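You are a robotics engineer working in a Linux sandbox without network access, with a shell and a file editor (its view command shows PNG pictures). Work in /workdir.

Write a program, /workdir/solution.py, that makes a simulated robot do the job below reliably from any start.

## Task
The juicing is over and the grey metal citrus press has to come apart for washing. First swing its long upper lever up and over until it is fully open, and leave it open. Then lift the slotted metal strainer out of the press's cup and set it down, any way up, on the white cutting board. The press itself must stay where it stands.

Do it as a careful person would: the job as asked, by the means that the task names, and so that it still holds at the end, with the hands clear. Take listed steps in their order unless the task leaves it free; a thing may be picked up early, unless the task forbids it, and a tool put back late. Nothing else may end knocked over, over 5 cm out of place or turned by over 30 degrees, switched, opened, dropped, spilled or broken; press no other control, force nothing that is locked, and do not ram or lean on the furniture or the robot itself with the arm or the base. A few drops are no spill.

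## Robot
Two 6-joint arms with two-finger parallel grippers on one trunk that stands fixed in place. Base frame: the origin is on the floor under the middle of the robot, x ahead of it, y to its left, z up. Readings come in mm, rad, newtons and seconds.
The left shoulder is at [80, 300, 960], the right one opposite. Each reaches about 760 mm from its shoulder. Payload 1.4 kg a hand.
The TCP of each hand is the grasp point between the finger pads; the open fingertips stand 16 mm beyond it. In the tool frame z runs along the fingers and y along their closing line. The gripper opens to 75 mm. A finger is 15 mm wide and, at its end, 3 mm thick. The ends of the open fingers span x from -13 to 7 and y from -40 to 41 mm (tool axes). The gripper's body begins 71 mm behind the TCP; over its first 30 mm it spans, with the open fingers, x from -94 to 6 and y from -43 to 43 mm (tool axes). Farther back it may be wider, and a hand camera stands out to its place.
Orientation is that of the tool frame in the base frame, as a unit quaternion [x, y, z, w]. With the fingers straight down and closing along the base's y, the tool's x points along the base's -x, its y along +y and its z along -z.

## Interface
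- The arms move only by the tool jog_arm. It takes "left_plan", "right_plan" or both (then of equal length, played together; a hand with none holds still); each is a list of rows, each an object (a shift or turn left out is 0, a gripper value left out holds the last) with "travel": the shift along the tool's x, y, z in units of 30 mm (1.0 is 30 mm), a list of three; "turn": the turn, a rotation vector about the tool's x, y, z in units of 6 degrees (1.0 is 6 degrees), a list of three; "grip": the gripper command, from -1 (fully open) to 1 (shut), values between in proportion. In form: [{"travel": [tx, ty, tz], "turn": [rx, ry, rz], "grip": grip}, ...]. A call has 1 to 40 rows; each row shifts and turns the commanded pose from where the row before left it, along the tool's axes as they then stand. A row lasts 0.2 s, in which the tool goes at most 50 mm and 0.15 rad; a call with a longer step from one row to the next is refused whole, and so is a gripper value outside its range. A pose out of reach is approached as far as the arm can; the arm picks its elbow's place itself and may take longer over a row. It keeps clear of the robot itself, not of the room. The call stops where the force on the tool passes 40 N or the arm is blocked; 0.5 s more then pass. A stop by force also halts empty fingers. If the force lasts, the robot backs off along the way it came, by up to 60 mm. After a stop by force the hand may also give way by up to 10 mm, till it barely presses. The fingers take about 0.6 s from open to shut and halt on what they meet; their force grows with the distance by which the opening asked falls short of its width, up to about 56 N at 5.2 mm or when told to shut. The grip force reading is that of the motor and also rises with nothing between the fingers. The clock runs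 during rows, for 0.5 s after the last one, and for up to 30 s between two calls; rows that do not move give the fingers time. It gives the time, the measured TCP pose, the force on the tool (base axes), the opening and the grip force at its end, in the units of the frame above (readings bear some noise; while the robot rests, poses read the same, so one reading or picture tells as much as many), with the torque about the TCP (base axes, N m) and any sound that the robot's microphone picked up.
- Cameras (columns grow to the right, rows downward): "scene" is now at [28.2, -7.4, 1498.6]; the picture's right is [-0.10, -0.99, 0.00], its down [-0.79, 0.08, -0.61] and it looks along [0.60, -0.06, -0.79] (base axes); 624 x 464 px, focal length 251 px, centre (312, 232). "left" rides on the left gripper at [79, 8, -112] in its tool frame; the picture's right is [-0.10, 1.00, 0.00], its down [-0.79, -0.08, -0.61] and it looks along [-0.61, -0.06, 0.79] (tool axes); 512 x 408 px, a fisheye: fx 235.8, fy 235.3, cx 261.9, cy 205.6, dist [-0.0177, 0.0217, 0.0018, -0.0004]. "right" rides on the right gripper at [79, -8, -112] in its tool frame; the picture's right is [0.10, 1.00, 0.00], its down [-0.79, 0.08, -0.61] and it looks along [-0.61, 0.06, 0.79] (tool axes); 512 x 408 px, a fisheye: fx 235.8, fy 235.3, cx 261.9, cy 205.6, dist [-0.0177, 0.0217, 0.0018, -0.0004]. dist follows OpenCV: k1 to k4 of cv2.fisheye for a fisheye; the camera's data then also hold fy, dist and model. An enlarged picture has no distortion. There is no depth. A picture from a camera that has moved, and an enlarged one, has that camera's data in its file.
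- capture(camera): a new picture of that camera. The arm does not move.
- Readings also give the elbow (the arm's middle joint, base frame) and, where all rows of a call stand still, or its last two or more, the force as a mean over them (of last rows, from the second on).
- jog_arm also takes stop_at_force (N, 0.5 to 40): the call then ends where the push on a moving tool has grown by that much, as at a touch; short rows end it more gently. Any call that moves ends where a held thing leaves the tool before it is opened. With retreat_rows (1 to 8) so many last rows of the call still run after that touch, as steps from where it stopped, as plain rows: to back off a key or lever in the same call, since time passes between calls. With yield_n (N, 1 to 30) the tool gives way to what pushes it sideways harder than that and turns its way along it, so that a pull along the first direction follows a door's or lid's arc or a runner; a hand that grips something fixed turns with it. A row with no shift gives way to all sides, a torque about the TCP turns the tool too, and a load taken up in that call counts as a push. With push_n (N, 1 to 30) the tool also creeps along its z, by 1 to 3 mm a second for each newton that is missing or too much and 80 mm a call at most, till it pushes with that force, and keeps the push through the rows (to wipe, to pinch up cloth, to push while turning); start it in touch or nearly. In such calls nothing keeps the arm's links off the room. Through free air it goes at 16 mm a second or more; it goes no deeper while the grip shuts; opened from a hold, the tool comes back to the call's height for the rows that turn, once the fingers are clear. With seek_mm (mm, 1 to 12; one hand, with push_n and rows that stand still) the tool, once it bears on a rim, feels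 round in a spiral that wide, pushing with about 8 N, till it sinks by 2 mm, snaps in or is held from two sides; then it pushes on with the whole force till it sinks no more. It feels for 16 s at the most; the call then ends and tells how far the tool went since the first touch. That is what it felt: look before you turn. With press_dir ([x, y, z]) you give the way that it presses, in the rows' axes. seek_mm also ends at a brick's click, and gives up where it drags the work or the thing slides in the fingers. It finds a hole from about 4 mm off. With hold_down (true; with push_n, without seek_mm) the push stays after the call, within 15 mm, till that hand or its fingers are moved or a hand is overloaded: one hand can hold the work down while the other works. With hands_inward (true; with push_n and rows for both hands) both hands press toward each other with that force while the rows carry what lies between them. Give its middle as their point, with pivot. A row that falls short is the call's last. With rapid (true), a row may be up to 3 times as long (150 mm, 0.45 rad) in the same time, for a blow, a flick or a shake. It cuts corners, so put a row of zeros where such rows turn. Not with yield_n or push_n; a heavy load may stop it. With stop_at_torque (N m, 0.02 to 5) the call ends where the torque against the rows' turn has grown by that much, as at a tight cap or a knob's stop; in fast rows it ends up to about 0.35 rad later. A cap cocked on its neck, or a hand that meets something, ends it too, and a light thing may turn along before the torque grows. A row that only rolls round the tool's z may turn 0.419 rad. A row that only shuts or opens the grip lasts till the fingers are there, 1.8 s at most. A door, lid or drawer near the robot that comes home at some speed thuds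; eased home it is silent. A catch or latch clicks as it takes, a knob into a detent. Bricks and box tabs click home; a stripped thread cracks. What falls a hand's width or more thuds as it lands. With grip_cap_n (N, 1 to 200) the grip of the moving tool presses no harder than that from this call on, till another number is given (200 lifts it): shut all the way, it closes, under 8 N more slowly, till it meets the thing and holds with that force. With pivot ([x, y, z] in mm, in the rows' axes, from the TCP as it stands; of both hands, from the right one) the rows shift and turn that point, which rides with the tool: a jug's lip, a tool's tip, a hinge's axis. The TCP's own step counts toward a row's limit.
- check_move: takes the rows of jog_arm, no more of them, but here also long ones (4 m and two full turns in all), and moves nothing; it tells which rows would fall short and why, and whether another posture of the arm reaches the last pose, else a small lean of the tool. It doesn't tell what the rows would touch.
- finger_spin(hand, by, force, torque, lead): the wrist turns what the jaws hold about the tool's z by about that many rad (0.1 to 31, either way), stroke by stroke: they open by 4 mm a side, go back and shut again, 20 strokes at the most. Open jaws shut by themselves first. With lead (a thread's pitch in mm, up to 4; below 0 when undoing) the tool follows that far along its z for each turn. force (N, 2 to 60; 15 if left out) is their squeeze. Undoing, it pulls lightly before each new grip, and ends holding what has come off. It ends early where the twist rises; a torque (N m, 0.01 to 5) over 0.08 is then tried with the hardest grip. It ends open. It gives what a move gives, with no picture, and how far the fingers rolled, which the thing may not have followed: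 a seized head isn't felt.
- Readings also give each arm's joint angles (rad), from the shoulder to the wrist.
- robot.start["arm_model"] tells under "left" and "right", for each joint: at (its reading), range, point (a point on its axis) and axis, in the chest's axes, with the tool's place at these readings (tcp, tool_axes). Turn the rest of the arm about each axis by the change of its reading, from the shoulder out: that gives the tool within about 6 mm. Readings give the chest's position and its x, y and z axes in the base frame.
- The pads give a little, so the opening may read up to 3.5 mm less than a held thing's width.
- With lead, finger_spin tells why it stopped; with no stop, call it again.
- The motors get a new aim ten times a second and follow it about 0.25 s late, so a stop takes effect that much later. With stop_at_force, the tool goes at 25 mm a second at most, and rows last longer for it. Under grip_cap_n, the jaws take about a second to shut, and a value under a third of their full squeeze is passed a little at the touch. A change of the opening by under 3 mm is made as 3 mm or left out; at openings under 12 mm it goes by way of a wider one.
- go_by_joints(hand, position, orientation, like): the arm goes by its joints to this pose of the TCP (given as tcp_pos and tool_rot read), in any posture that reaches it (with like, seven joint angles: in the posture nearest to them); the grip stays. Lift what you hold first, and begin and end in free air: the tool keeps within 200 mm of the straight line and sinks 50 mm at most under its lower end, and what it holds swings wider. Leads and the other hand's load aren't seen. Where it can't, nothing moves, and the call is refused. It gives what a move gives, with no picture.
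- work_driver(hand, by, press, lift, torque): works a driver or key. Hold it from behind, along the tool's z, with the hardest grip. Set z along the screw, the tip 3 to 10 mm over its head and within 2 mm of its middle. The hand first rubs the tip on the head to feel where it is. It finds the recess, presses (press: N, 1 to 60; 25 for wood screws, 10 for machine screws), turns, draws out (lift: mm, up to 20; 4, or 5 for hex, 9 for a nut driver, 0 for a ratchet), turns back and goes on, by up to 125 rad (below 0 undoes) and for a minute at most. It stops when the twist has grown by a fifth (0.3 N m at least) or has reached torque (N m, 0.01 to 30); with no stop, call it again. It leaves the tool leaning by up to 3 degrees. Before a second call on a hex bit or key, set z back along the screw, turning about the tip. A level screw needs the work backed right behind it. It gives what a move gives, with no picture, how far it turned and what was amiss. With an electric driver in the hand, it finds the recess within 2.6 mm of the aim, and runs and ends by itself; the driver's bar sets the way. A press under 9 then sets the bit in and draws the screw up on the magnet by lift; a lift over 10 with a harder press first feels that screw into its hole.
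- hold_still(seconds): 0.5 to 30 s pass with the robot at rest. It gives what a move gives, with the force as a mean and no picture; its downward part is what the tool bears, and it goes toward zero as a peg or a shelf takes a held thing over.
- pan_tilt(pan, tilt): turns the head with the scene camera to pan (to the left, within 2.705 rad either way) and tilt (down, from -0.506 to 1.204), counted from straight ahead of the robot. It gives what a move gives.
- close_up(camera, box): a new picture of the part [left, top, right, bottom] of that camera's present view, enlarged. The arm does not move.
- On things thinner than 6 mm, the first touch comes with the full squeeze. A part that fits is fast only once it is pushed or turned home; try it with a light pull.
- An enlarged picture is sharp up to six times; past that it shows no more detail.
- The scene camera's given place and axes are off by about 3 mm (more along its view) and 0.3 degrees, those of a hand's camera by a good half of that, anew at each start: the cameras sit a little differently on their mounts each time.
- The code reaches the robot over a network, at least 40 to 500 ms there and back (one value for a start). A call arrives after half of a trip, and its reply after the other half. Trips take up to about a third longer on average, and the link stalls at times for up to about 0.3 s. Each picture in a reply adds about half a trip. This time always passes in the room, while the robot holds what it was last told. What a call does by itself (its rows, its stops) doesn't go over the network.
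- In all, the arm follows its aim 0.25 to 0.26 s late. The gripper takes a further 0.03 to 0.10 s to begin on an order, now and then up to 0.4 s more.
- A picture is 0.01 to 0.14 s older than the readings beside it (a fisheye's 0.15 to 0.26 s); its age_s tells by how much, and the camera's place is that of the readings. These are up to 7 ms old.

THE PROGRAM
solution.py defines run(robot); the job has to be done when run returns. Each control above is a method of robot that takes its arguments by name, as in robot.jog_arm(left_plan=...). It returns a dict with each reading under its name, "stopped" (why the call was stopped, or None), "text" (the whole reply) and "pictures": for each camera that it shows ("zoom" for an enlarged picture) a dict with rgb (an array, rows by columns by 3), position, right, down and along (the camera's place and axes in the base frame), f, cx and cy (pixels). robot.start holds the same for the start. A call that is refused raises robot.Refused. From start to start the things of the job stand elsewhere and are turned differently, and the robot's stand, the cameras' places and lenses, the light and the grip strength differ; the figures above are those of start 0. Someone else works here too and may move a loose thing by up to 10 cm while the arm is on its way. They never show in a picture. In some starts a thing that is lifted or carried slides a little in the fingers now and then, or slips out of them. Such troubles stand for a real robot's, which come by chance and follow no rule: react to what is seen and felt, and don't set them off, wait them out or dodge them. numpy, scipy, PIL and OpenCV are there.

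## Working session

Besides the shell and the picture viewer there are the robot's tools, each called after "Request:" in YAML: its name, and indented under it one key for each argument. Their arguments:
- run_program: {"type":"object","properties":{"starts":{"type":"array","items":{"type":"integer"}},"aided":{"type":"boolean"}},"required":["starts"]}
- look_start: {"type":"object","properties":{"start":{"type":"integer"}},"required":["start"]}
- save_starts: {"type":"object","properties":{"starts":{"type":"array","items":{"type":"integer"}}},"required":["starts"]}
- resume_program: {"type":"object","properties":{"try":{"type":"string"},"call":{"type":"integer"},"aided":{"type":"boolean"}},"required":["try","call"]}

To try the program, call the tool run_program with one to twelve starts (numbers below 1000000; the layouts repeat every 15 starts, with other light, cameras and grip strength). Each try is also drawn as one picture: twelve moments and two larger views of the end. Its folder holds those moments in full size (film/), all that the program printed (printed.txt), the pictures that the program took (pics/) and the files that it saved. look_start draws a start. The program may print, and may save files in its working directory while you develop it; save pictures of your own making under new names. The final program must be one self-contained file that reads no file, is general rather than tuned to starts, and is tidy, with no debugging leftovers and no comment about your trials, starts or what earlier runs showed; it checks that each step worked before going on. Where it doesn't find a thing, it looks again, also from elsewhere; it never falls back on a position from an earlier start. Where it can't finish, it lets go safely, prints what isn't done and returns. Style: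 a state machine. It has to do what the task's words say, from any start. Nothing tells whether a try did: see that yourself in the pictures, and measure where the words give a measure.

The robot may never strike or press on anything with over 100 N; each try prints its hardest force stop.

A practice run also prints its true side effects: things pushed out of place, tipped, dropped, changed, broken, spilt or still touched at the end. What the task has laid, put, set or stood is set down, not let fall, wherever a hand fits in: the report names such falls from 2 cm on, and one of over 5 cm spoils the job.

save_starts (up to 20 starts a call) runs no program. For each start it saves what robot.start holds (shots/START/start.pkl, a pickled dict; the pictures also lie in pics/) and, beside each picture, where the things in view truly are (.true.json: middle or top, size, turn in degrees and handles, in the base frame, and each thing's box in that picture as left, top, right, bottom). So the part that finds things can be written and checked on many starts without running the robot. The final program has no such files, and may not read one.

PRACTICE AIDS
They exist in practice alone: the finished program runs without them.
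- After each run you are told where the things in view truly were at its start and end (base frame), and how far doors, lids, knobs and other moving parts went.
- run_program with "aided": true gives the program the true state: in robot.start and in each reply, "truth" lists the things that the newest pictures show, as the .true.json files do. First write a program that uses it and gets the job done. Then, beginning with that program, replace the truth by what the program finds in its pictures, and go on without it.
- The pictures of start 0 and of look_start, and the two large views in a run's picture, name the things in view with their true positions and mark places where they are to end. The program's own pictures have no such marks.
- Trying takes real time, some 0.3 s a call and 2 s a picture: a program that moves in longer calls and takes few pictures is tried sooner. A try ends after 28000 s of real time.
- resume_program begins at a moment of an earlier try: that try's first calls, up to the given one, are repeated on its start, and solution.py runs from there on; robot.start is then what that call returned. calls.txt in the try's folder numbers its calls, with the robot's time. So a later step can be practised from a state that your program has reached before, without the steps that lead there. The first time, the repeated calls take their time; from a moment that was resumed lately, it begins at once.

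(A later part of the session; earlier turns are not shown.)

View /workdir/pics/m0.png

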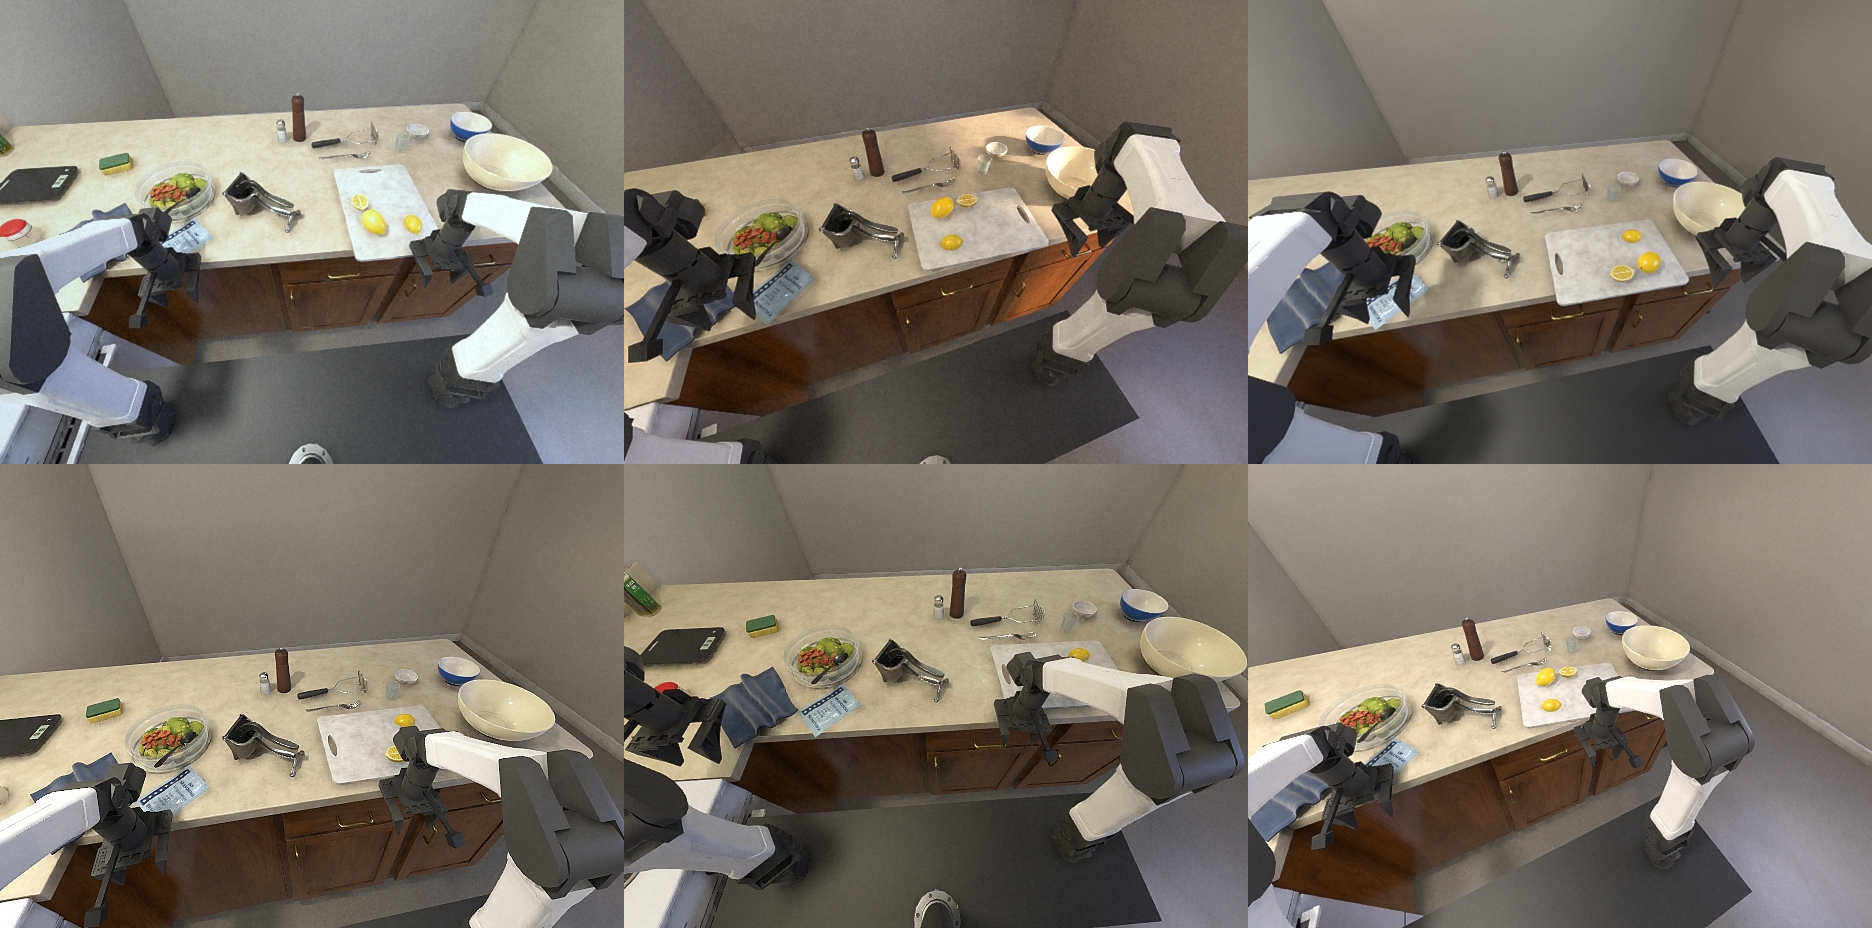

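View /workdir/pics/m1.png

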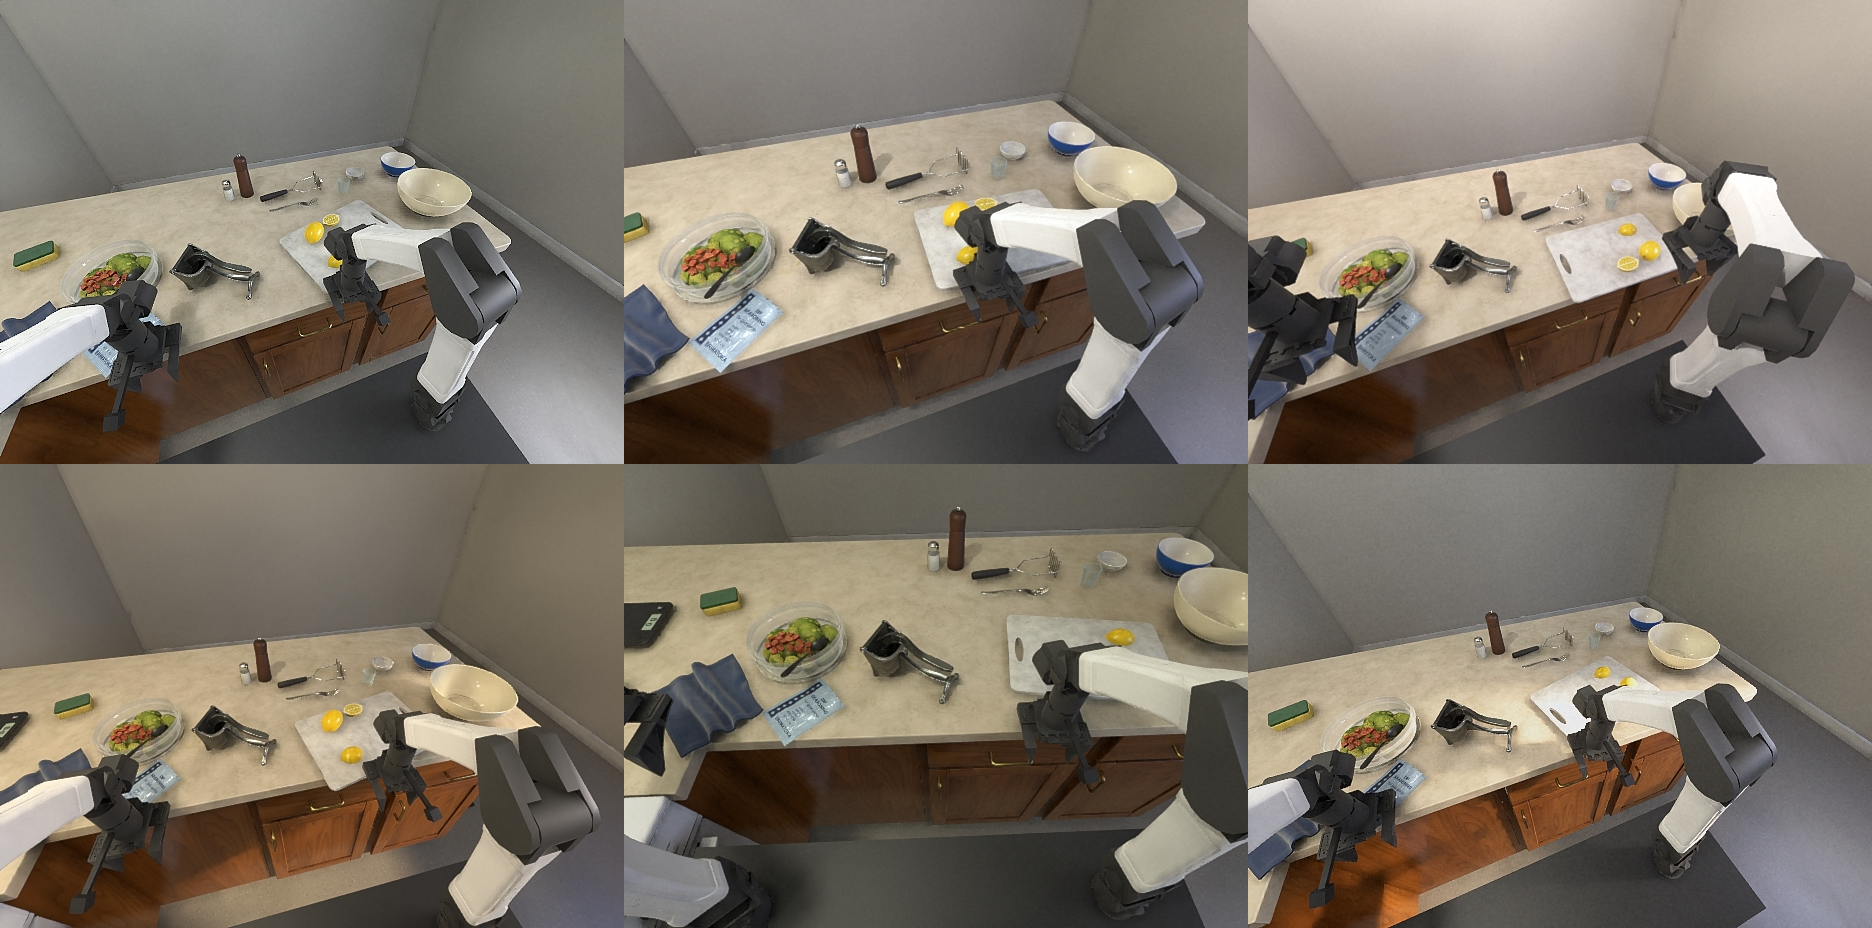

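View /workdir/pics/m2.png

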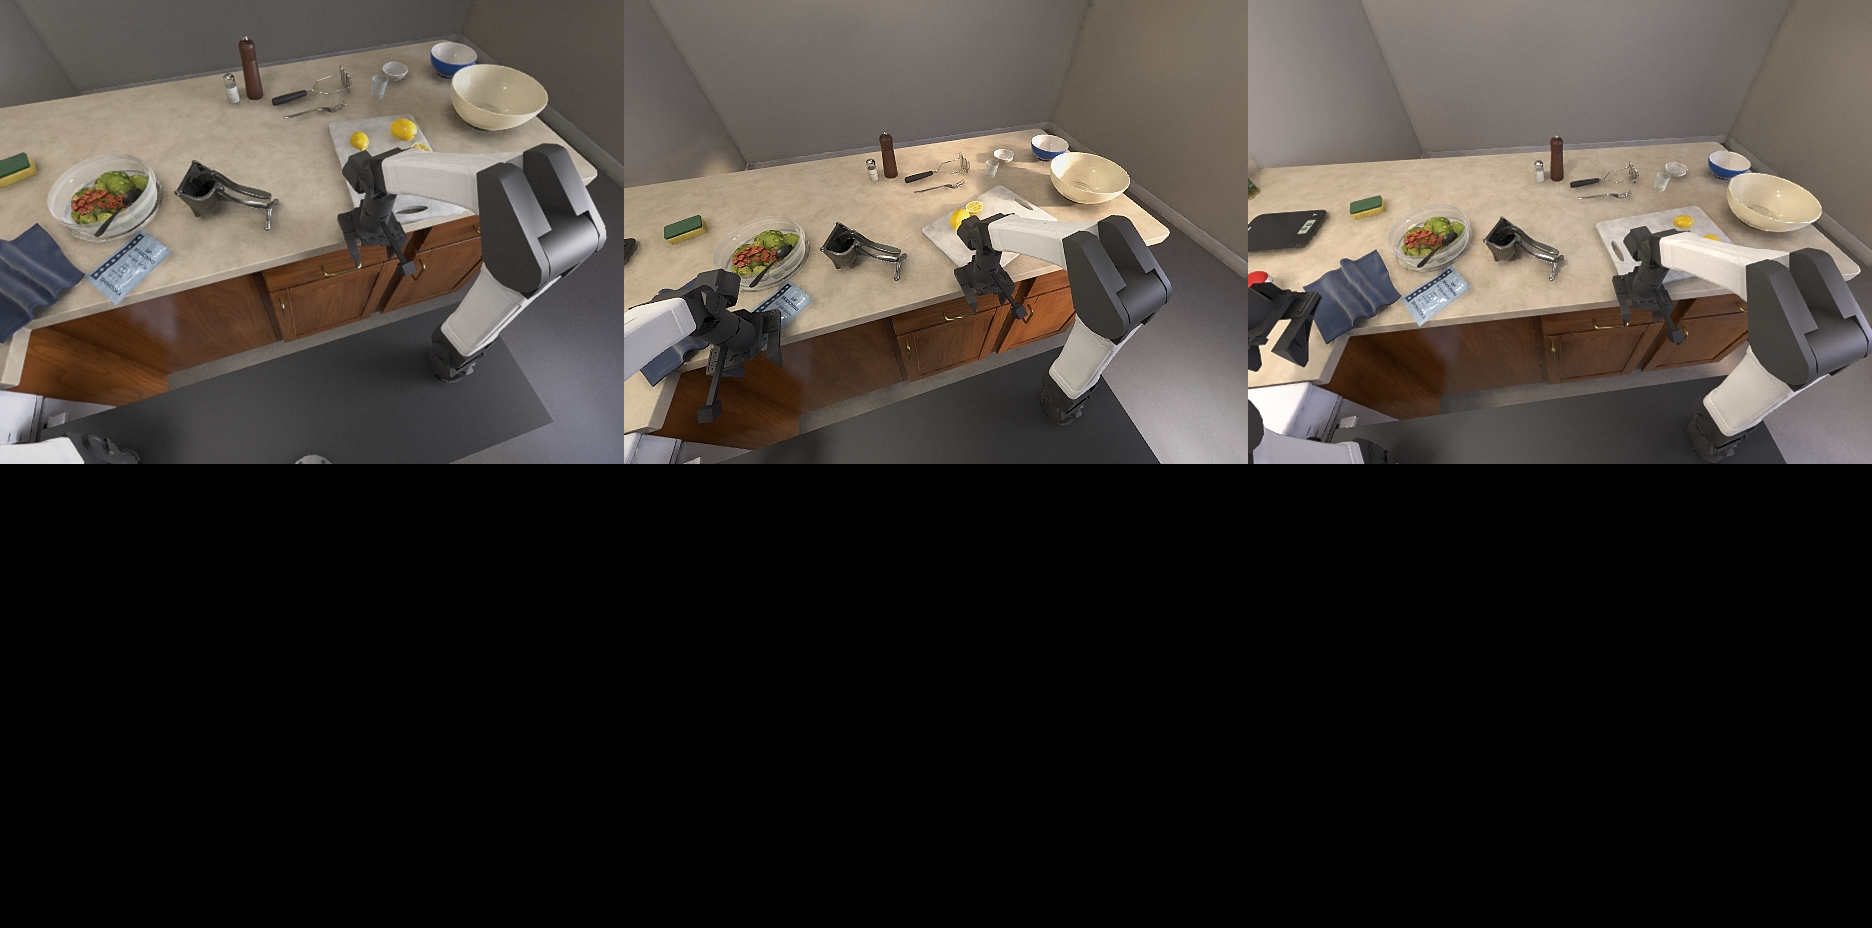

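```bash
cd /workdir; python3 -c "
import json,pickle,numpy as np
for i in range(15):
    t=json.load(open(f'shots/{i}/pics/000_scene.true.json'))['things']
    d=pickle.load(open(f'shots/{i}/start.pkl','rb'))
    print('---',i,d['left_tcp_pos'],d['right_tcp_pos'],d['head pan, tilt'],d['pictures']['scene']['position'],d['pictures']['scene']['f'], d['chest position'])
    for x in t:
        if any(s in x['name'] for s in ['press','strainer','board']): print('  ',{k:v for k,v in x.items() if k not in ('box','moves','tilt')})
    print('  ',[(x['name'],[int(c) for c in x['centre']]) for x in t if 'centre' in x and not any(s in x['name'] for s in ['press','strainer','board','chunk','piece'])])
"
```

```text
--- 0 [306.0, 300.1, 885.0] [292.8, -378.1, 884.3] [-0.099, 0.918] [  28.2   -7.4 1498.6] 251.1 [0.2, 0.1, 960.1]
   {'name': 'citrus press lever', 'centre': [576.0, 115.0, 994.0], 'handles': [[532.0, 28.0, 984.0]], 'axis': [0.89, -0.45, 0.0], 'pivot': [600.0, 162.0, 1002.0], 'now': 143.0, 'shut_open': [143.0, 0.0]}
   {'name': 'slotted strainer', 'centre': [578.0, 123.0, 962.0], 'size': [69.0, 89.0, 85.0], 'yaw': 63.0, 'foot_top_z': [919.0, 1005.0], 'handles': [[567.0, 96.0, 988.0]]}
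   {'name': 'board', 'top': [550.0, -287.0, 921.0], 'size': [350.0, 234.0], 'yaw': 1.0}
   {'name': 'plastic board', 'centre': [550.0, -287.0, 915.0], 'size': [380.0, 260.0, 11.0], 'yaw': 1.0, 'foot_top_z': [910.0, 921.0]}
   [('seasoning sachet', [474, 320, 915]), ('lemon half', [461, -348, 930]), ('lemon', [459, -228, 949]), ('right front ring knob', [190, 527, 840]), ('tablespoon', [574, 315, 972]), ('lemon half', [549, -207, 937]), ('dark blue dishcloth', [504, 537, 919])]
--- 1 [305.8, 299.7, 1033.1] [236.7, -462.6, 1034.4] [-0.311, 0.888] [  26.5  -23.2 1500.9] 249.4 [-0.0, 0.0, 959.8]
   {'name': 'citrus press lever', 'centre': [526.0, 65.0, 994.0], 'handles': [[482.0, -22.0, 984.0]], 'axis': [0.89, -0.45, 0.0], 'pivot': [550.0, 112.0, 1002.0], 'now': 143.0, 'shut_open': [143.0, 0.0]}
   {'name': 'slotted strainer', 'centre': [528.0, 73.0, 962.0], 'size': [69.0, 89.0, 85.0], 'yaw': 63.0, 'foot_top_z': [919.0, 1005.0], 'handles': [[517.0, 46.0, 988.0]]}
   {'name': 'board', 'top': [474.0, -292.0, 921.0], 'size': [350.0, 234.0], 'yaw': -95.0}
   [('seasoning sachet', [424, 270, 915]), ('tablespoon', [524, 265, 972]), ('dark blue dishcloth', [454, 487, 919])]
--- 2 [305.8, 300.0, 1032.4] [242.4, -467.8, 1034.2] [-0.187, 0.819] [  32.3  -14.8 1506.4] 238.3 [-0.1, 0.0, 960.0]
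   {'name': 'citrus press lever', 'centre': [526.0, 165.0, 994.0], 'handles': [[482.0, 78.0, 984.0]], 'axis': [0.89, -0.45, 0.0], 'pivot': [550.0, 212.0, 1002.0], 'now': 143.0, 'shut_open': [143.0, 0.0]}
   {'name': 'slotted strainer', 'centre': [528.0, 173.0, 962.0], 'size': [69.0, 89.0, 85.0], 'yaw': 63.0, 'foot_top_z': [919.0, 1005.0], 'handles': [[517.0, 146.0, 988.0]]}
   {'name': 'board', 'top': [442.0, -252.0, 921.0], 'size': [350.0, 234.0], 'yaw': 90.0}
   {'name': 'citrus press', 'centre': [509.0, 131.0, 960.0], 'size': [198.0, 97.0, 100.0], 'yaw': 63.0, 'foot_top_z': [910.0, 1010.0], 'handles': [[493.0, 100.0, 938.0]]}
   [('seasoning sachet', [424, 370, 915]), ('lemon', [382, -342, 949]), ('lemon half', [362, -252, 937]), ('tablespoon', [524, 365, 972]), ('peeled avocado half', [578, 348, 929]), ('lemon half', [502, -342, 930])]
--- 3 [306.5, 300.0, 890.5] [305.8, -300.2, 884.4] [-0.164, 0.654] [  39.5  -14.1 1520.1] 269.8 [0.1, 0.0, 960.1]
   {'name': 'citrus press lever', 'centre': [576.0, 65.0, 994.0], 'handles': [[532.0, -22.0, 984.0]], 'axis': [0.89, -0.45, 0.0], 'pivot': [600.0, 112.0, 1002.0], 'now': 143.0, 'shut_open': [143.0, 0.0]}
   {'name': 'slotted strainer', 'centre': [578.0, 73.0, 962.0], 'size': [69.0, 89.0, 85.0], 'yaw': 63.0, 'foot_top_z': [919.0, 1005.0], 'handles': [[567.0, 46.0, 988.0]]}
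   {'name': 'board', 'top': [560.0, -324.0, 921.0], 'size': [350.0, 234.0], 'yaw': 90.0}
   {'name': 'plastic board', 'centre': [560.0, -324.0, 915.0], 'size': [380.0, 260.0, 11.0], 'yaw': 90.0, 'foot_top_z': [910.0, 921.0]}
   [('seasoning sachet', [474, 270, 915]), ('lemon half', [480, -324, 937]), ('right front ring knob', [190, 477, 840]), ('lemon', [500, -414, 949]), ('dark blue dishcloth', [504, 487, 919]), ('tablespoon', [574, 265, 972])]
--- 4 [236.8, 463.4, 1034.6] [299.4, -246.1, 884.3] [-0.065, 0.942] [  27.    -4.7 1496.9] 248.0 [-0.0, -0.1, 960.0]
   {'name': 'citrus press lever', 'centre': [526.0, 65.0, 994.0], 'handles': [[482.0, -22.0, 984.0]], 'axis': [0.89, -0.45, 0.0], 'pivot': [550.0, 112.0, 1002.0], 'now': 143.0, 'shut_open': [143.0, 0.0]}
   {'name': 'slotted strainer', 'centre': [528.0, 73.0, 962.0], 'size': [69.0, 89.0, 85.0], 'yaw': 63.0, 'foot_top_z': [919.0, 1005.0], 'handles': [[517.0, 46.0, 988.0]]}
   {'name': 'board', 'top': [510.0, -417.0, 921.0], 'size': [350.0, 234.0], 'yaw': 90.0}
   {'name': 'plastic board', 'centre': [510.0, -417.0, 915.0], 'size': [380.0, 260.0, 11.0], 'yaw': 90.0, 'foot_top_z': [910.0, 921.0]}
   {'name': 'bowl cupboard drawer', 'centre': [575.0, -197.0, 747.0], 'handles': [[338.0, -196.0, 775.0]], 'axis': [-1.0, 0.0, 0.0], 'now': 0.0, 'shut_open': [0.0, 380.0]}
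   [('right front ring knob', [140, 477, 840]), ('lemon half', [430, -417, 937]), ('dark blue dishcloth', [454, 487, 919]), ('right rear ring knob', [75, 477, 840]), ('seasoning sachet', [424, 270, 915]), ('lemon', [450, -507, 949])]
--- 5 [398.1, 302.3, 885.4] [305.8, -300.5, 884.6] [-0.419, 0.787] [  28.2  -33.  1508.9] 240.4 [-0.1, 0.1, 959.9]
   {'name': 'citrus press lever', 'centre': [626.0, 65.0, 994.0], 'handles': [[582.0, -22.0, 984.0]], 'axis': [0.89, -0.45, 0.0], 'pivot': [650.0, 112.0, 1002.0], 'now': 143.0, 'shut_open': [143.0, 0.0]}
   {'name': 'slotted strainer', 'centre': [628.0, 73.0, 962.0], 'size': [69.0, 89.0, 85.0], 'yaw': 63.0, 'foot_top_z': [919.0, 1005.0], 'handles': [[617.0, 46.0, 988.0]]}
   {'name': 'board', 'top': [575.0, -328.0, 921.0], 'size': [350.0, 234.0], 'yaw': -102.0}
   {'name': 'plastic board', 'centre': [575.0, -328.0, 915.0], 'size': [380.0, 260.0, 11.0], 'yaw': -102.0, 'foot_top_z': [910.0, 921.0]}
   [('seasoning sachet', [524, 270, 915]), ('right front ring knob', [240, 477, 840]), ('dark blue dishcloth', [554, 487, 919]), ('lemon half', [534, -228, 930]), ('tablespoon', [624, 265, 972])]
--- 6 [299.6, 246.5, 885.5] [301.6, -243.9, 885.3] [-0.335, 0.768] [  31.5  -27.  1510.4] 246.7 [0.0, 0.0, 959.8]
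   {'name': 'citrus press lever', 'centre': [526.0, 115.0, 994.0], 'handles': [[482.0, 28.0, 984.0]], 'axis': [0.89, -0.45, 0.0], 'pivot': [550.0, 162.0, 1002.0], 'now': 143.0, 'shut_open': [143.0, 0.0]}
   {'name': 'slotted strainer', 'centre': [528.0, 123.0, 962.0], 'size': [69.0, 89.0, 85.0], 'yaw': 63.0, 'foot_top_z': [919.0, 1005.0], 'handles': [[517.0, 96.0, 988.0]]}
   {'name': 'board', 'top': [549.0, -326.0, 921.0], 'size': [350.0, 234.0], 'yaw': -72.0}
   {'name': 'plastic board', 'centre': [549.0, -326.0, 915.0], 'size': [380.0, 260.0, 11.0], 'yaw': -72.0, 'foot_top_z': [910.0, 921.0]}
   {'name': 'citrus press', 'centre': [509.0, 81.0, 960.0], 'size': [198.0, 97.0, 100.0], 'yaw': 63.0, 'foot_top_z': [910.0, 1010.0], 'handles': [[493.0, 50.0, 938.0]]}
   [('seasoning sachet', [424, 320, 915]), ('lemon half', [464, -259, 930]), ('tablespoon', [524, 315, 972]), ('peeled avocado half', [578, 298, 929]), ('lemon', [578, -222, 949])]
--- 7 [237.5, 461.4, 1033.9] [300.2, -246.4, 884.2] [-0.321, 0.826] [  29.3  -25.  1505.8] 310.0 [-0.1, 0.1, 960.1]
   {'name': 'citrus press lever', 'centre': [526.0, 65.0, 994.0], 'handles': [[482.0, -22.0, 984.0]], 'axis': [0.89, -0.45, 0.0], 'pivot': [550.0, 112.0, 1002.0], 'now': 143.0, 'shut_open': [143.0, 0.0]}
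   {'name': 'slotted strainer', 'centre': [528.0, 73.0, 962.0], 'size': [69.0, 89.0, 85.0], 'yaw': 63.0, 'foot_top_z': [919.0, 1005.0], 'handles': [[517.0, 46.0, 988.0]]}
   {'name': 'board', 'top': [493.0, -338.0, 921.0], 'size': [350.0, 234.0], 'yaw': -93.0}
   {'name': 'plastic board', 'centre': [493.0, -338.0, 915.0], 'size': [380.0, 260.0, 11.0], 'yaw': -93.0, 'foot_top_z': [910.0, 921.0]}
   {'name': 'bowl cupboard drawer', 'centre': [575.0, -197.0, 747.0], 'handles': [[338.0, -196.0, 775.0]], 'axis': [-1.0, 0.0, 0.0], 'now': 0.0, 'shut_open': [0.0, 380.0]}
   [('lemon half', [438, -245, 930]), ('right front ring knob', [140, 477, 840]), ('dark blue dishcloth', [454, 487, 919]), ('right rear ring knob', [75, 477, 840]), ('lemon', [558, -251, 949]), ('lemon half', [573, -342, 937]), ('seasoning sachet', [424, 270, 915])]
--- 8 [305.2, 300.1, 1032.9] [236.8, -462.4, 1033.6] [-0.358, 0.773] [  30.7  -28.7 1510. ] 246.7 [-0.0, -0.1, 959.9]
   {'name': 'citrus press lever', 'centre': [526.0, 65.0, 994.0], 'handles': [[482.0, -22.0, 984.0]], 'axis': [0.89, -0.45, 0.0], 'pivot': [550.0, 112.0, 1002.0], 'now': 143.0, 'shut_open': [143.0, 0.0]}
   {'name': 'slotted strainer', 'centre': [528.0, 73.0, 962.0], 'size': [69.0, 89.0, 85.0], 'yaw': 63.0, 'foot_top_z': [919.0, 1005.0], 'handles': [[517.0, 46.0, 988.0]]}
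   {'name': 'board', 'top': [459.0, -380.0, 921.0], 'size': [350.0, 234.0], 'yaw': 90.0}
   {'name': 'plastic board', 'centre': [459.0, -380.0, 915.0], 'size': [380.0, 260.0, 11.0], 'yaw': 90.0, 'foot_top_z': [910.0, 921.0]}
   [('seasoning sachet', [424, 270, 915]), ('lemon', [399, -470, 949]), ('lemon half', [379, -380, 937]), ('tablespoon', [524, 265, 972]), ('dark blue dishcloth', [454, 487, 919])]
--- 9 [305.2, 300.0, 884.9] [305.9, -297.5, 884.6] [-0.22, 0.702] [  36.8  -18.4 1515.9] 257.6 [-0.1, 0.1, 959.9]
   {'name': 'citrus press lever', 'centre': [576.0, 115.0, 994.0], 'handles': [[532.0, 28.0, 984.0]], 'axis': [0.89, -0.45, 0.0], 'pivot': [600.0, 162.0, 1002.0], 'now': 143.0, 'shut_open': [143.0, 0.0]}
   {'name': 'slotted strainer', 'centre': [578.0, 123.0, 962.0], 'size': [69.0, 89.0, 85.0], 'yaw': 63.0, 'foot_top_z': [919.0, 1005.0], 'handles': [[567.0, 96.0, 988.0]]}
   {'name': 'board', 'top': [526.0, -299.0, 921.0], 'size': [350.0, 234.0], 'yaw': -77.0}
   {'name': 'plastic board', 'centre': [526.0, -299.0, 915.0], 'size': [380.0, 260.0, 11.0], 'yaw': -77.0, 'foot_top_z': [910.0, 921.0]}
   [('lemon half', [447, -225, 930]), ('seasoning sachet', [474, 320, 915]), ('right front ring knob', [190, 527, 840]), ('lemon', [564, -198, 949]), ('tablespoon', [574, 315, 972]), ('lemon half', [604, -281, 937]), ('dark blue dishcloth', [504, 537, 919])]
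--- 10 [238.1, 461.2, 1034.1] [299.3, -244.2, 884.5] [-0.04, 0.944] [  26.9   -2.8 1496.7] 321.2 [-0.1, 0.1, 959.9]
   {'name': 'citrus press lever', 'centre': [526.0, 65.0, 994.0], 'handles': [[482.0, -22.0, 984.0]], 'axis': [0.89, -0.45, 0.0], 'pivot': [550.0, 112.0, 1002.0], 'now': 143.0, 'shut_open': [143.0, 0.0]}
   {'name': 'slotted strainer', 'centre': [528.0, 73.0, 962.0], 'size': [69.0, 89.0, 85.0], 'yaw': 63.0, 'foot_top_z': [919.0, 1005.0], 'handles': [[517.0, 46.0, 988.0]]}
   {'name': 'board', 'top': [553.0, -391.0, 921.0], 'size': [350.0, 234.0], 'yaw': 82.0}
   {'name': 'plastic board', 'centre': [553.0, -391.0, 915.0], 'size': [380.0, 260.0, 11.0], 'yaw': 82.0, 'foot_top_z': [910.0, 921.0]}
   {'name': 'bowl cupboard drawer', 'centre': [575.0, -197.0, 747.0], 'handles': [[338.0, -196.0, 775.0]], 'axis': [-1.0, 0.0, 0.0], 'now': 0.0, 'shut_open': [0.0, 380.0]}
   [('right front ring knob', [140, 477, 840]), ('lemon half', [474, -380, 937]), ('dark blue dishcloth', [454, 487, 919]), ('right rear ring knob', [75, 477, 840]), ('lemon', [481, -472, 949]), ('seasoning sachet', [424, 270, 915])]
--- 11 [304.3, 300.3, 890.5] [297.9, -246.6, 884.1] [-0.363, 0.789] [  29.9  -28.8 1508.7] 245.6 [0.1, 0.1, 960.1]
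   {'name': 'citrus press lever', 'centre': [526.0, 65.0, 994.0], 'handles': [[482.0, -22.0, 984.0]], 'axis': [0.89, -0.45, 0.0], 'pivot': [550.0, 112.0, 1002.0], 'now': 143.0, 'shut_open': [143.0, 0.0]}
   {'name': 'slotted strainer', 'centre': [528.0, 73.0, 962.0], 'size': [69.0, 89.0, 85.0], 'yaw': 63.0, 'foot_top_z': [919.0, 1005.0], 'handles': [[517.0, 46.0, 988.0]]}
   {'name': 'board', 'top': [542.0, -359.0, 921.0], 'size': [350.0, 234.0], 'yaw': 107.0}
   [('seasoning sachet', [424, 270, 915]), ('lemon half', [466, -382, 937]), ('dark blue dishcloth', [454, 487, 919]), ('tablespoon', [524, 265, 972])]
--- 12 [238.2, 461.4, 1034.3] [298.9, -244.1, 884.0] [-0.288, 0.983] [  21.8  -20.1 1493.9] 300.9 [0.0, 0.1, 960.1]
   {'name': 'citrus press lever', 'centre': [526.0, 65.0, 994.0], 'handles': [[482.0, -22.0, 984.0]], 'axis': [0.89, -0.45, 0.0], 'pivot': [550.0, 112.0, 1002.0], 'now': 143.0, 'shut_open': [143.0, 0.0]}
   {'name': 'slotted strainer', 'centre': [528.0, 73.0, 962.0], 'size': [69.0, 89.0, 85.0], 'yaw': 63.0, 'foot_top_z': [919.0, 1005.0], 'handles': [[517.0, 46.0, 988.0]]}
   {'name': 'board', 'top': [544.0, -387.0, 921.0], 'size': [350.0, 234.0], 'yaw': 174.0}
   {'name': 'plastic board', 'centre': [544.0, -387.0, 915.0], 'size': [380.0, 260.0, 11.0], 'yaw': 174.0, 'foot_top_z': [910.0, 921.0]}
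   {'name': 'bowl cupboard drawer', 'centre': [575.0, -197.0, 747.0], 'handles': [[338.0, -196.0, 775.0]], 'axis': [-1.0, 0.0, 0.0], 'now': 0.0, 'shut_open': [0.0, 380.0]}
   [('right front ring knob', [140, 477, 840]), ('dark blue dishcloth', [454, 487, 919]), ('right rear ring knob', [75, 477, 840]), ('seasoning sachet', [424, 270, 915]), ('lemon half', [535, -466, 937]), ('lemon half', [640, -338, 930])]
--- 13 [303.9, 299.6, 892.4] [299.1, -245.2, 886.2] [-0.288, 0.812] [  30.8  -22.8 1506.9] 256.6 [0.1, 0.0, 960.1]
   {'name': 'citrus press lever', 'centre': [526.0, 65.0, 994.0], 'handles': [[482.0, -22.0, 984.0]], 'axis': [0.89, -0.45, 0.0], 'pivot': [550.0, 112.0, 1002.0], 'now': 143.0, 'shut_open': [143.0, 0.0]}
   {'name': 'slotted strainer', 'centre': [528.0, 73.0, 962.0], 'size': [69.0, 89.0, 85.0], 'yaw': 63.0, 'foot_top_z': [919.0, 1005.0], 'handles': [[517.0, 46.0, 988.0]]}
   {'name': 'board', 'top': [540.0, -360.0, 921.0], 'size': [350.0, 234.0], 'yaw': -67.0}
   {'name': 'plastic board', 'centre': [540.0, -360.0, 915.0], 'size': [380.0, 260.0, 11.0], 'yaw': -67.0, 'foot_top_z': [910.0, 921.0]}
   [('seasoning sachet', [424, 270, 915]), ('lemon half', [450, -299, 930]), ('dark blue dishcloth', [454, 487, 919]), ('tablespoon', [524, 265, 972])]
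--- 14 [237.6, 461.0, 1034.3] [299.2, -244.2, 884.2] [-0.12, 0.805] [  33.8   -9.7 1507.5] 259.3 [-0.1, 0.0, 960.0]
   {'name': 'citrus press lever', 'centre': [526.0, 65.0, 994.0], 'handles': [[482.0, -22.0, 984.0]], 'axis': [0.89, -0.45, 0.0], 'pivot': [550.0, 112.0, 1002.0], 'now': 143.0, 'shut_open': [143.0, 0.0]}
   {'name': 'slotted strainer', 'centre': [528.0, 73.0, 962.0], 'size': [69.0, 89.0, 85.0], 'yaw': 63.0, 'foot_top_z': [919.0, 1005.0], 'handles': [[517.0, 46.0, 988.0]]}
   {'name': 'board', 'top': [521.0, -397.0, 921.0], 'size': [350.0, 234.0], 'yaw': 97.0}
   {'name': 'plastic board', 'centre': [521.0, -397.0, 915.0], 'size': [380.0, 260.0, 11.0], 'yaw': 97.0, 'foot_top_z': [910.0, 921.0]}
   {'name': 'bowl cupboard drawer', 'centre': [575.0, -197.0, 747.0], 'handles': [[338.0, -196.0, 775.0]], 'axis': [-1.0, 0.0, 0.0], 'now': 0.0, 'shut_open': [0.0, 380.0]}
   [('right front ring knob', [140, 477, 840]), ('lemon half', [442, -406, 937]), ('dark blue dishcloth', [454, 487, 919]), ('right rear ring knob', [75, 477, 840]), ('seasoning sachet', [424, 270, 915]), ('lemon', [472, -493, 949]), ('dial', [480, 710, 958])]
```

```bash
mkdir -p /workdir/dev && cd /workdir && cat > dev/kin.py <<'EOF'
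import numpy as np
from scipy.spatial.transform import Rotation as Rot
from scipy.optimize import least_squares
class ArmModel:
    def __init__(s, m, chest):
        s.idx=[0,1,3,4,5,6]
        s.at=np.array(m['at'])[s.idx]; s.rng=np.array(m['range'])[s.idx]
        s.pt=np.array(m['point'])[s.idx]+chest; ax=np.array(m['axis'])[s.idx]
        s.ax=ax/np.linalg.norm(ax,axis=1,keepdims=True)
        s.tcp=np.array(m['tcp'])+chest
        s.R0=Rot.from_matrix(np.array(m['tool_axes']).T).as_matrix()
    def fk(s,q,full=False):
        R=np.eye(3); t=np.zeros(3); pts=[]; axs=[]
        for k in range(6):
            pts.append(R@s.pt[k]+t); axs.append(R@s.ax[k])
            Rk=Rot.from_rotvec(s.ax[k]*(q[k]-s.at[k])).as_matrix()
            t=t+R@(s.pt[k]-Rk@s.pt[k]); R=R@Rk
        if full: return R@s.tcp+t, R@s.R0, np.array(pts), np.array(axs)
        return R@s.tcp+t, R@s.R0
    def ik(s,p,R,q0=None,margin=0.0):
        q=np.array(s.at if q0 is None else q0,float)
        for it in range(80):
            pp,RR,pts,axs=s.fk(q,True)
            e=np.r_[p-pp,200*Rot.from_matrix(R@RR.T).as_rotvec()]
            if np.linalg.norm(e)<0.05: break
            J=np.r_[np.cross(axs,pp-pts).T,200*axs.T]
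            dq=np.linalg.solve(J.T@J+100*np.eye(6),J.T@e)
            dq*=min(1,0.3/np.abs(dq).max())
            q=np.clip(q+dq,s.rng[:,0]+margin,s.rng[:,1]-margin)
        return q,np.linalg.norm(e)
def frame(z,yhint):
    z=np.array(z,float); z/=np.linalg.norm(z)
    y=np.array(yhint,float); y-=z*(y@z); y/=np.linalg.norm(y)
    return np.c_[np.cross(y,z),y,z]
EOF
cat > solution.py <<'EOF'
import numpy as np
from scipy.spatial.transform import Rotation as Rot

def frame(z,yhint):
    z=np.array(z,float); z/=np.linalg.norm(z)
    y=np.array(yhint,float); y-=z*(y@z); y/=np.linalg.norm(y)
    return np.c_[np.cross(y,z),y,z]

def pose(r,h):
    return np.array(r[h+'_tcp_pos']), Rot.from_quat(r[h+'_tool_rot']).as_matrix()

def rows_to(p0,R0,p1,R1,step=30,astep=0.12):
    rv=Rot.from_matrix(R0.T@R1).as_rotvec()
    n=int(max(1,np.ceil(np.linalg.norm(p1-p0)/step),np.ceil(np.linalg.norm(rv)/astep)))
    rows=[];R=R0
    for k in range(n):
        rows.append(dict(travel=list(R.T@(p1-p0)/n/30),turn=list(np.degrees(rv/n)/6)))
        R=R@Rot.from_rotvec(rv/n).as_matrix()
    return rows

def project(c,P):
    d=np.array(P)-c['position']
    return np.array([c['cx']+c['f']*(d@c['right'])/(d@c['along']),c['cy']+c['f']*(d@c['down'])/(d@c['along'])])

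def run(robot):
    r=robot.start
    lev=[t for t in r['truth'] if t['name']=='citrus press lever'][0]
    piv=np.array(lev['pivot']); a=np.array(lev['axis']); a/=np.linalg.norm(a)
    u=np.array([a[1],-a[0],0])
    cmd={h:pose(r,h) for h in ('left','right')}
    def go(h,p,R):
        p=np.array(p,float)
        rr=robot.jog_arm(**{h+'_plan':rows_to(*cmd[h],p,R)})
        cmd[h]=(p,R)
        pm,Rm=pose(rr,h)
        print(h,'err',np.round(pm-p,1),np.round(np.degrees(Rot.from_matrix(Rm@R.T).as_rotvec()),1),rr['stopped'],list(rr['pictures']),rr[h+'_wrist_force'],rr['time'])
        return rr
    c=r['pictures']['scene']
    m=project(c,piv+u*70+[0,0,-40])
    z=robot.close_up(camera='scene',box=[int(m[0]-52),int(m[1]-39),int(m[0]+52),int(m[1]+39)])
    print(z['text']); print({k:(v if k!='rgb' else v.shape) for k,v in z['pictures']['zoom'].items()})
    for h in ('left','right'):
        rr=go(h,cmd[h][0]*[1,1,0]+[0,0,1100],cmd[h][1])
    print(rr['text'])
    def view(h,target,zdir,dist,yh):
        R=frame(zdir,yh)
        along=R@np.array([-0.61,-0.06 if h=='left' else 0.06,0.79])
        cam=target-along*dist
        p=cam-R@np.array([79,8 if h=='left' else -8,-112])
        print('view',p)
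        go(h,p,R)
        robot.capture(camera=h)
        z=robot.close_up(camera=h,box=[136,50,386,300])
        print({k:(v if k!='rgb' else v.shape) for k,v in z['pictures']['zoom'].items()})
    ctr=piv+u*80+[0,0,-20]
    view('left',ctr,[0.6,-0.3,-0.75],260,[0.45,0.89,0])
    view('left',ctr,[0.89,-0.45,-0.35],260,[0.45,0.89,0])
    go('left',[300,350,1100],frame([0.3,0,-1],[0,1,0]))
    view('right',ctr,[0.45,0.55,-0.75],260,[-0.7,0.7,0])
    view('right',ctr,[0.6,0.75,-0.2],260,[-0.7,0.6,0])
EOF
python3 - <<'EOF'
import sys,pickle,numpy as np
sys.path.insert(0,'/workdir/dev')
from kin import *
d=pickle.load(open('/workdir/shots/1/start.pkl','rb'))
A={h:ArmModel(d['arm_model'][h],np.array(d['chest position'])) for h in ('left','right')}
piv=np.array([550,112,1002.]);u=np.array([-.45,-.89,0])
ctr=piv+u*80+[0,0,-20]
def view(h,target,zdir,dist,yh):
    R=frame(zdir,yh)
    along=R@np.array([-0.61,-0.06 if h=='left' else 0.06,0.79])
    cam=target-along*dist
    p=cam-R@np.array([79,8 if h=='left' else -8,-112])
    print(h,p.round(),cam.round(),along.round(2),A[h].ik(p,R))
view('left',ctr,[0.6,-0.3,-0.75],260,[0.45,0.89,0])
view('left',ctr,[0.89,-0.45,-0.35],260,[0.45,0.89,0])
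view('right',ctr,[0.45,0.55,-0.75],260,[-0.7,0.7,0])
view('right',ctr,[0.6,0.75,-0.2],260,[-0.7,0.6,0])
EOF
```

```text
left [409. 102. 999.] [ 293.  169. 1029.] [ 0.85 -0.49 -0.18] (array([0.52909984, 0.00770107, 1.86935525, 0.53599029, 1.61434088,
       0.04539778]), np.float64(0.0014088211400066608))
left [415.  99. 938.] [301. 166. 900.] [ 0.82 -0.48  0.31] (array([ 0.53926925, -0.05815281,  2.57840531, -0.61102758,  1.6378102 ,
        0.02355353]), np.float64(0.0003522490163348311))
right [438. -55. 995.] [ 354. -161. 1022.] [ 0.61  0.77 -0.15] (array([ 0.49957218,  0.20334644,  1.67501926,  0.54257237,  1.309113  ,
       -0.21410821]), np.float64(0.001300709990721141))
right [452. -48. 923.] [ 379. -151.  869.] [0.52 0.74 0.44] (array([ 0.41890859,  0.28362891,  2.4193129 , -0.90209322,  1.10437381,
       -0.09812567]), np.float64(0.013847700517277127))
```

```bash
cd /workdir && python3 - <<'EOF'
import re
s=open('solution.py').read()
i=s.index("    def view(")
s=s[:i]+'''    def view(h,target,zdir,dist,yh):
        R=frame(zdir,yh)
        p=target-R[:,2]*dist
        print('view',p)
        rr=go(h,p,R)
        z=robot.close_up(camera=h,box=[142,10,382,210])
        print({k:(v if k!='rgb' else v.shape) for k,v in z['pictures']['zoom'].items()})
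    ctr=piv+u*70+[0,0,-30]
    view('left',ctr,[0.4,-0.25,-0.85],140,[0.45,0.89,0])
    view('left',ctr,[0.89,-0.45,-0.7],140,[0.45,0.89,0])
    view('left',ctr,[0.89,-0.45,-0.3],140,[0.45,0.89,0])
    go('left',[300,350,1100],frame([0.3,0,-1],[0,1,0]))
    view('right',ctr,[0.45,0.4,-0.75],150,[-0.7,0.7,0])
    view('right',ctr,[0.6,0.6,-0.4],170,[-0.7,0.6,0])
'''
open('solution.py','w').write(s)
EOF
python3 - <<'EOF'
import sys,pickle,numpy as np
sys.path.insert(0,'/workdir/dev')
from kin import *
d=pickle.load(open('/workdir/shots/1/start.pkl','rb'))
A={h:ArmModel(d['arm_model'][h],np.array(d['chest position'])) for h in ('left','right')}
piv=np.array([550,112,1002.]);u=np.array([-.45,-.89,0])
ctr=piv+u*70+[0,0,-30]
def view(h,target,zdir,dist,yh):
    R=frame(zdir,yh)
    p=target-R[:,2]*dist
    cam=p+R@np.array([79,8 if h=='left' else -8,-112])
    print(h,p.round(),cam.round(),A[h].ik(p,R))
view('left',ctr,[0.4,-0.25,-0.85],140,[0.45,0.89,0])
view('left',ctr,[0.89,-0.45,-0.7],140,[0.45,0.89,0])
view('left',ctr,[0.89,-0.45,-0.3],140,[0.45,0.89,0])
view('right',ctr,[0.45,0.4,-0.75],150,[-0.7,0.7,0])
view('right',ctr,[0.6,0.6,-0.4],170,[-0.7,0.6,0])
EOF
```

```text
left [ 461.   86. 1094.] [ 357.  153. 1154.] (array([0.47566461, 0.63475622, 0.52221022, 1.47940329, 1.53052548,
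       0.00651341]), np.float64(0.04948644123951819))
left [ 416.  101. 1052.] [ 298.  170. 1052.] (array([ 0.5237861 , -0.13543433,  1.92569826,  0.39337837,  1.6162851 ,
        0.03194166]), np.float64(0.017128752541719593))
left [ 399.  110. 1012.] [286. 176. 969.] (array([ 0.53647173, -0.33263546,  2.48945536, -0.29305833,  1.63612973,
        0.01967924]), np.float64(0.0002986424817494856))
right [ 448.  -13. 1089.] [ 358. -109. 1127.] (array([ 0.62672526,  0.46990208,  0.89490579,  1.10262277,  1.50823053,
       -0.12396152]), np.float64(0.0052482609451218664))
right [ 410.  -59. 1044.] [ 322. -162. 1021.] (array([ 0.5272691 , -0.15551528,  2.0977259 ,  0.08200766,  1.33772512,
       -0.14493958]), np.float64(0.02571992676927389))
```

Request:
run_program:
  starts: [1]
  aided: true

```text
start 1: the program ran to its end; ended at 16 s after 14 calls; force stops 0; side effects: none; picture: runs/002_start1/film.png
truly, at the start (base frame, mm): citrus press lever middle [526.0, 65.0, 994.0], turned to 143.0 degrees (shut 143.0, open 0.0); slotted strainer middle [528.0, 73.0, 962.0], turned 63.0 degrees; board top [474.0, -292.0, 921.0], turned -95.0 degrees; seasoning sachet middle [424.0, 270.0, 915.0], turned -140.0 degrees; avocado chunk middle [531.0, 275.0, 932.0]; tablespoon middle [524.0, 265.0, 972.0], turned -11.0 degrees; avocado chunk middle [534.0, 310.0, 936.0]; tomato piece middle [541.0, 266.0, 944.0]; dark blue dishcloth middle [454.0, 487.0, 919.0], its own corners [[598.0, 481.0, 914.0], [482.0, 625.0, 916.0], [318.0, 490.0, 913.0], [424.0, 356.0, 918.0]], 82% lying open; tomato piece middle [562.0, 292.0, 955.0]; avocado chunk middle [550.0, 348.0, 934.0]; tomato piece middle [558.0, 353.0, 959.0]; tomato piece middle [564.0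, 336.0, 961.0]; avocado chunk middle [561.0, 284.0, 937.0]; tomato piece middle [572.0, 317.0, 954.0]; tomato piece middle [571.0, 366.0, 963.0]
truly, at the end (base frame, mm): citrus press lever middle [526.0, 65.0, 994.0], turned to 143.0 degrees (shut 143.0, open 0.0); slotted strainer middle [528.0, 73.0, 962.0], turned 63.0 degrees; board top [474.0, -292.0, 921.0], turned -95.0 degrees; lemon half middle [422.0, -198.0, 930.0]; citrus press middle [509.0, 31.0, 960.0], turned 63.0 degrees; seasoning sachet middle [424.0, 270.0, 915.0], turned -140.0 degrees; lemon middle [541.0, -207.0, 949.0], turned -65.0 degrees; dark blue dishcloth middle [454.0, 487.0, 919.0], its own corners [[598.0, 481.0, 914.0], [482.0, 625.0, 916.0], [318.0, 490.0, 913.0], [424.0, 356.0, 918.0]], 82% lying open; plastic board middle [474.0, -292.0, 915.0], turned -95.0 degrees; avocado chunk middle [534.0, 310.0, 936.0]; avocado chunk middle [531.0, 275.0, 932.0]; tablespoon middle [524.0, 265.0, 972.0], turned -11.0 degrees; avocado chunk middle [550.0, 348.0, 934.0]; tomato piece middle [558.0, 353.0, 959.0]; tomato piece middle [541.0, 266.0, 944.0]; tomato piece middle [564.0, 336.0, 961.0]
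truly, parts that move: citrus press lever turns from 143 (shut) to 0 (open) degrees: 143 at the start, 143 to 143 on the way, 143 at the end; right front ring knob turns from 0 (shut) to 180 (open) degrees: 0 at the start, 0 to 0 on the way, 0 at the end
-0.9]
right_wrist_torque: [-0.01, -0.06, -0.01]
right_finger_gap: 75.0
right_gripper_force: 0.0
right_joint angles: [-0.632, 0.023, 0.0, 1.585, 1.531, 1.58, -0.627]
right_elbow: [80.9, -314.9, 1224.0]
right hand out of reach, approached as far as the arm can: row 1 (row 1: joint 4 at its end (1 is at the shoulder); short by 21.0 mm and 0.0 rad)
right joints allow a turn about the tool's z of: [2.443, -1.047]
chest position: [-0.0, 0.0, 959.8]
chest axes: [[1.0, 0.0, 0.0], [0.0, 1.0, 0.0], [0.0, 0.0, 1.0]]
head pan, tilt: [-0.311, 0.888]
view [ 460.80802      85.53522066 1094.41399097]
left err [ -0.8   2.5 -66. ] [0.  0.1 0.3] None [] [-1.1, -0.4, -0.5] 4.4
{'position': array([ 355.5,  154.3, 1087.1]), 'right': array([0.5389, 0.8423, 0.0084]), 'down': array([ 0.33  , -0.2202,  0.9179]), 'along': array([ 0.7751, -0.4919, -0.3966]), 'f': 335.3, 'cx': 255.6, 'cy': 461.5, 'age_s': 0.203, 'rgb': (512, 512, 3)}
view [ 416.15283193  101.23649604 1052.43060724]
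left err [  0.9   0.9 -67.4] [ 0.3  0.4 -0.1] None [] [4.4, -0.2, 3.4] 5.9
{'position': array([297.9, 171.3, 984.2]), 'right': array([0.5007, 0.8619, 0.0799]), 'down': array([-0.0707, -0.0513,  0.9961]), 'along': array([ 0.8628, -0.5045,  0.0352]), 'f': 335.3, 'cx': 255.6, 'cy': 461.5, 'age_s': 0.209, 'rgb': (512, 512, 3)}
view [ 398.77272026  110.02419295 1012.32872485]
left err [ -0.2  -1.2 -62.1] [-0.4 -0.3  0.1] None [] [3.4, 0.0, 1.4] 7.3
{'position': array([286.7, 174.2, 904.5]), 'right': array([0.4735, 0.8762, 0.089 ]), 'down': array([-0.3595,  0.1   ,  0.9278]), 'along': array([ 0.8041, -0.4714,  0.3624]), 'f': 335.3, 'cx': 255.6, 'cy': 461.5, 'age_s': 0.212, 'rgb': (512, 512, 3)}
left err [ -3.6  -1.6 -66.9] [-0.4 -0.3 -0.3] None [] [-3.9, -0.9, -3.8] 10.1
view [ 448.23144593  -12.85392372 1088.9719301 ]
right err [ -0.6  -2.4 -65.9] [ 0.1  0.1 -0.3] None [] [-5.6, -4.4, -4.1] 14.1
{'position': array([ 355.2, -109. , 1060.4]), 'right': array([-0.739 ,  0.6677, -0.0895]), 'down': array([0.096, 0.236, 0.967]), 'along': array([ 0.6668,  0.7061, -0.2385]), 'f': 335.3, 'cx': 255.6, 'cy': 461.5, 'age_s': 0.212, 'rgb': (512, 512, 3)}
view [ 409.68223865  -59.20125967 1044.48824356]
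right err [  1.1   0.7 -67.1] [-0.4  0.3  0.1] None [] [4.8, 4.1, 1.3] 15.7
{'position': array([ 322.2, -160. ,  953.9]), 'right': array([-0.7415,  0.6603, -0.1186]), 'down': array([-0.2227, -0.0754,  0.972 ]), 'along': array([0.6329, 0.7472, 0.2029]), 'f': 335.3, 'cx': 255.6, 'cy': 461.5, 'age_s': 0.215, 'rgb': (512, 512, 3)}
```

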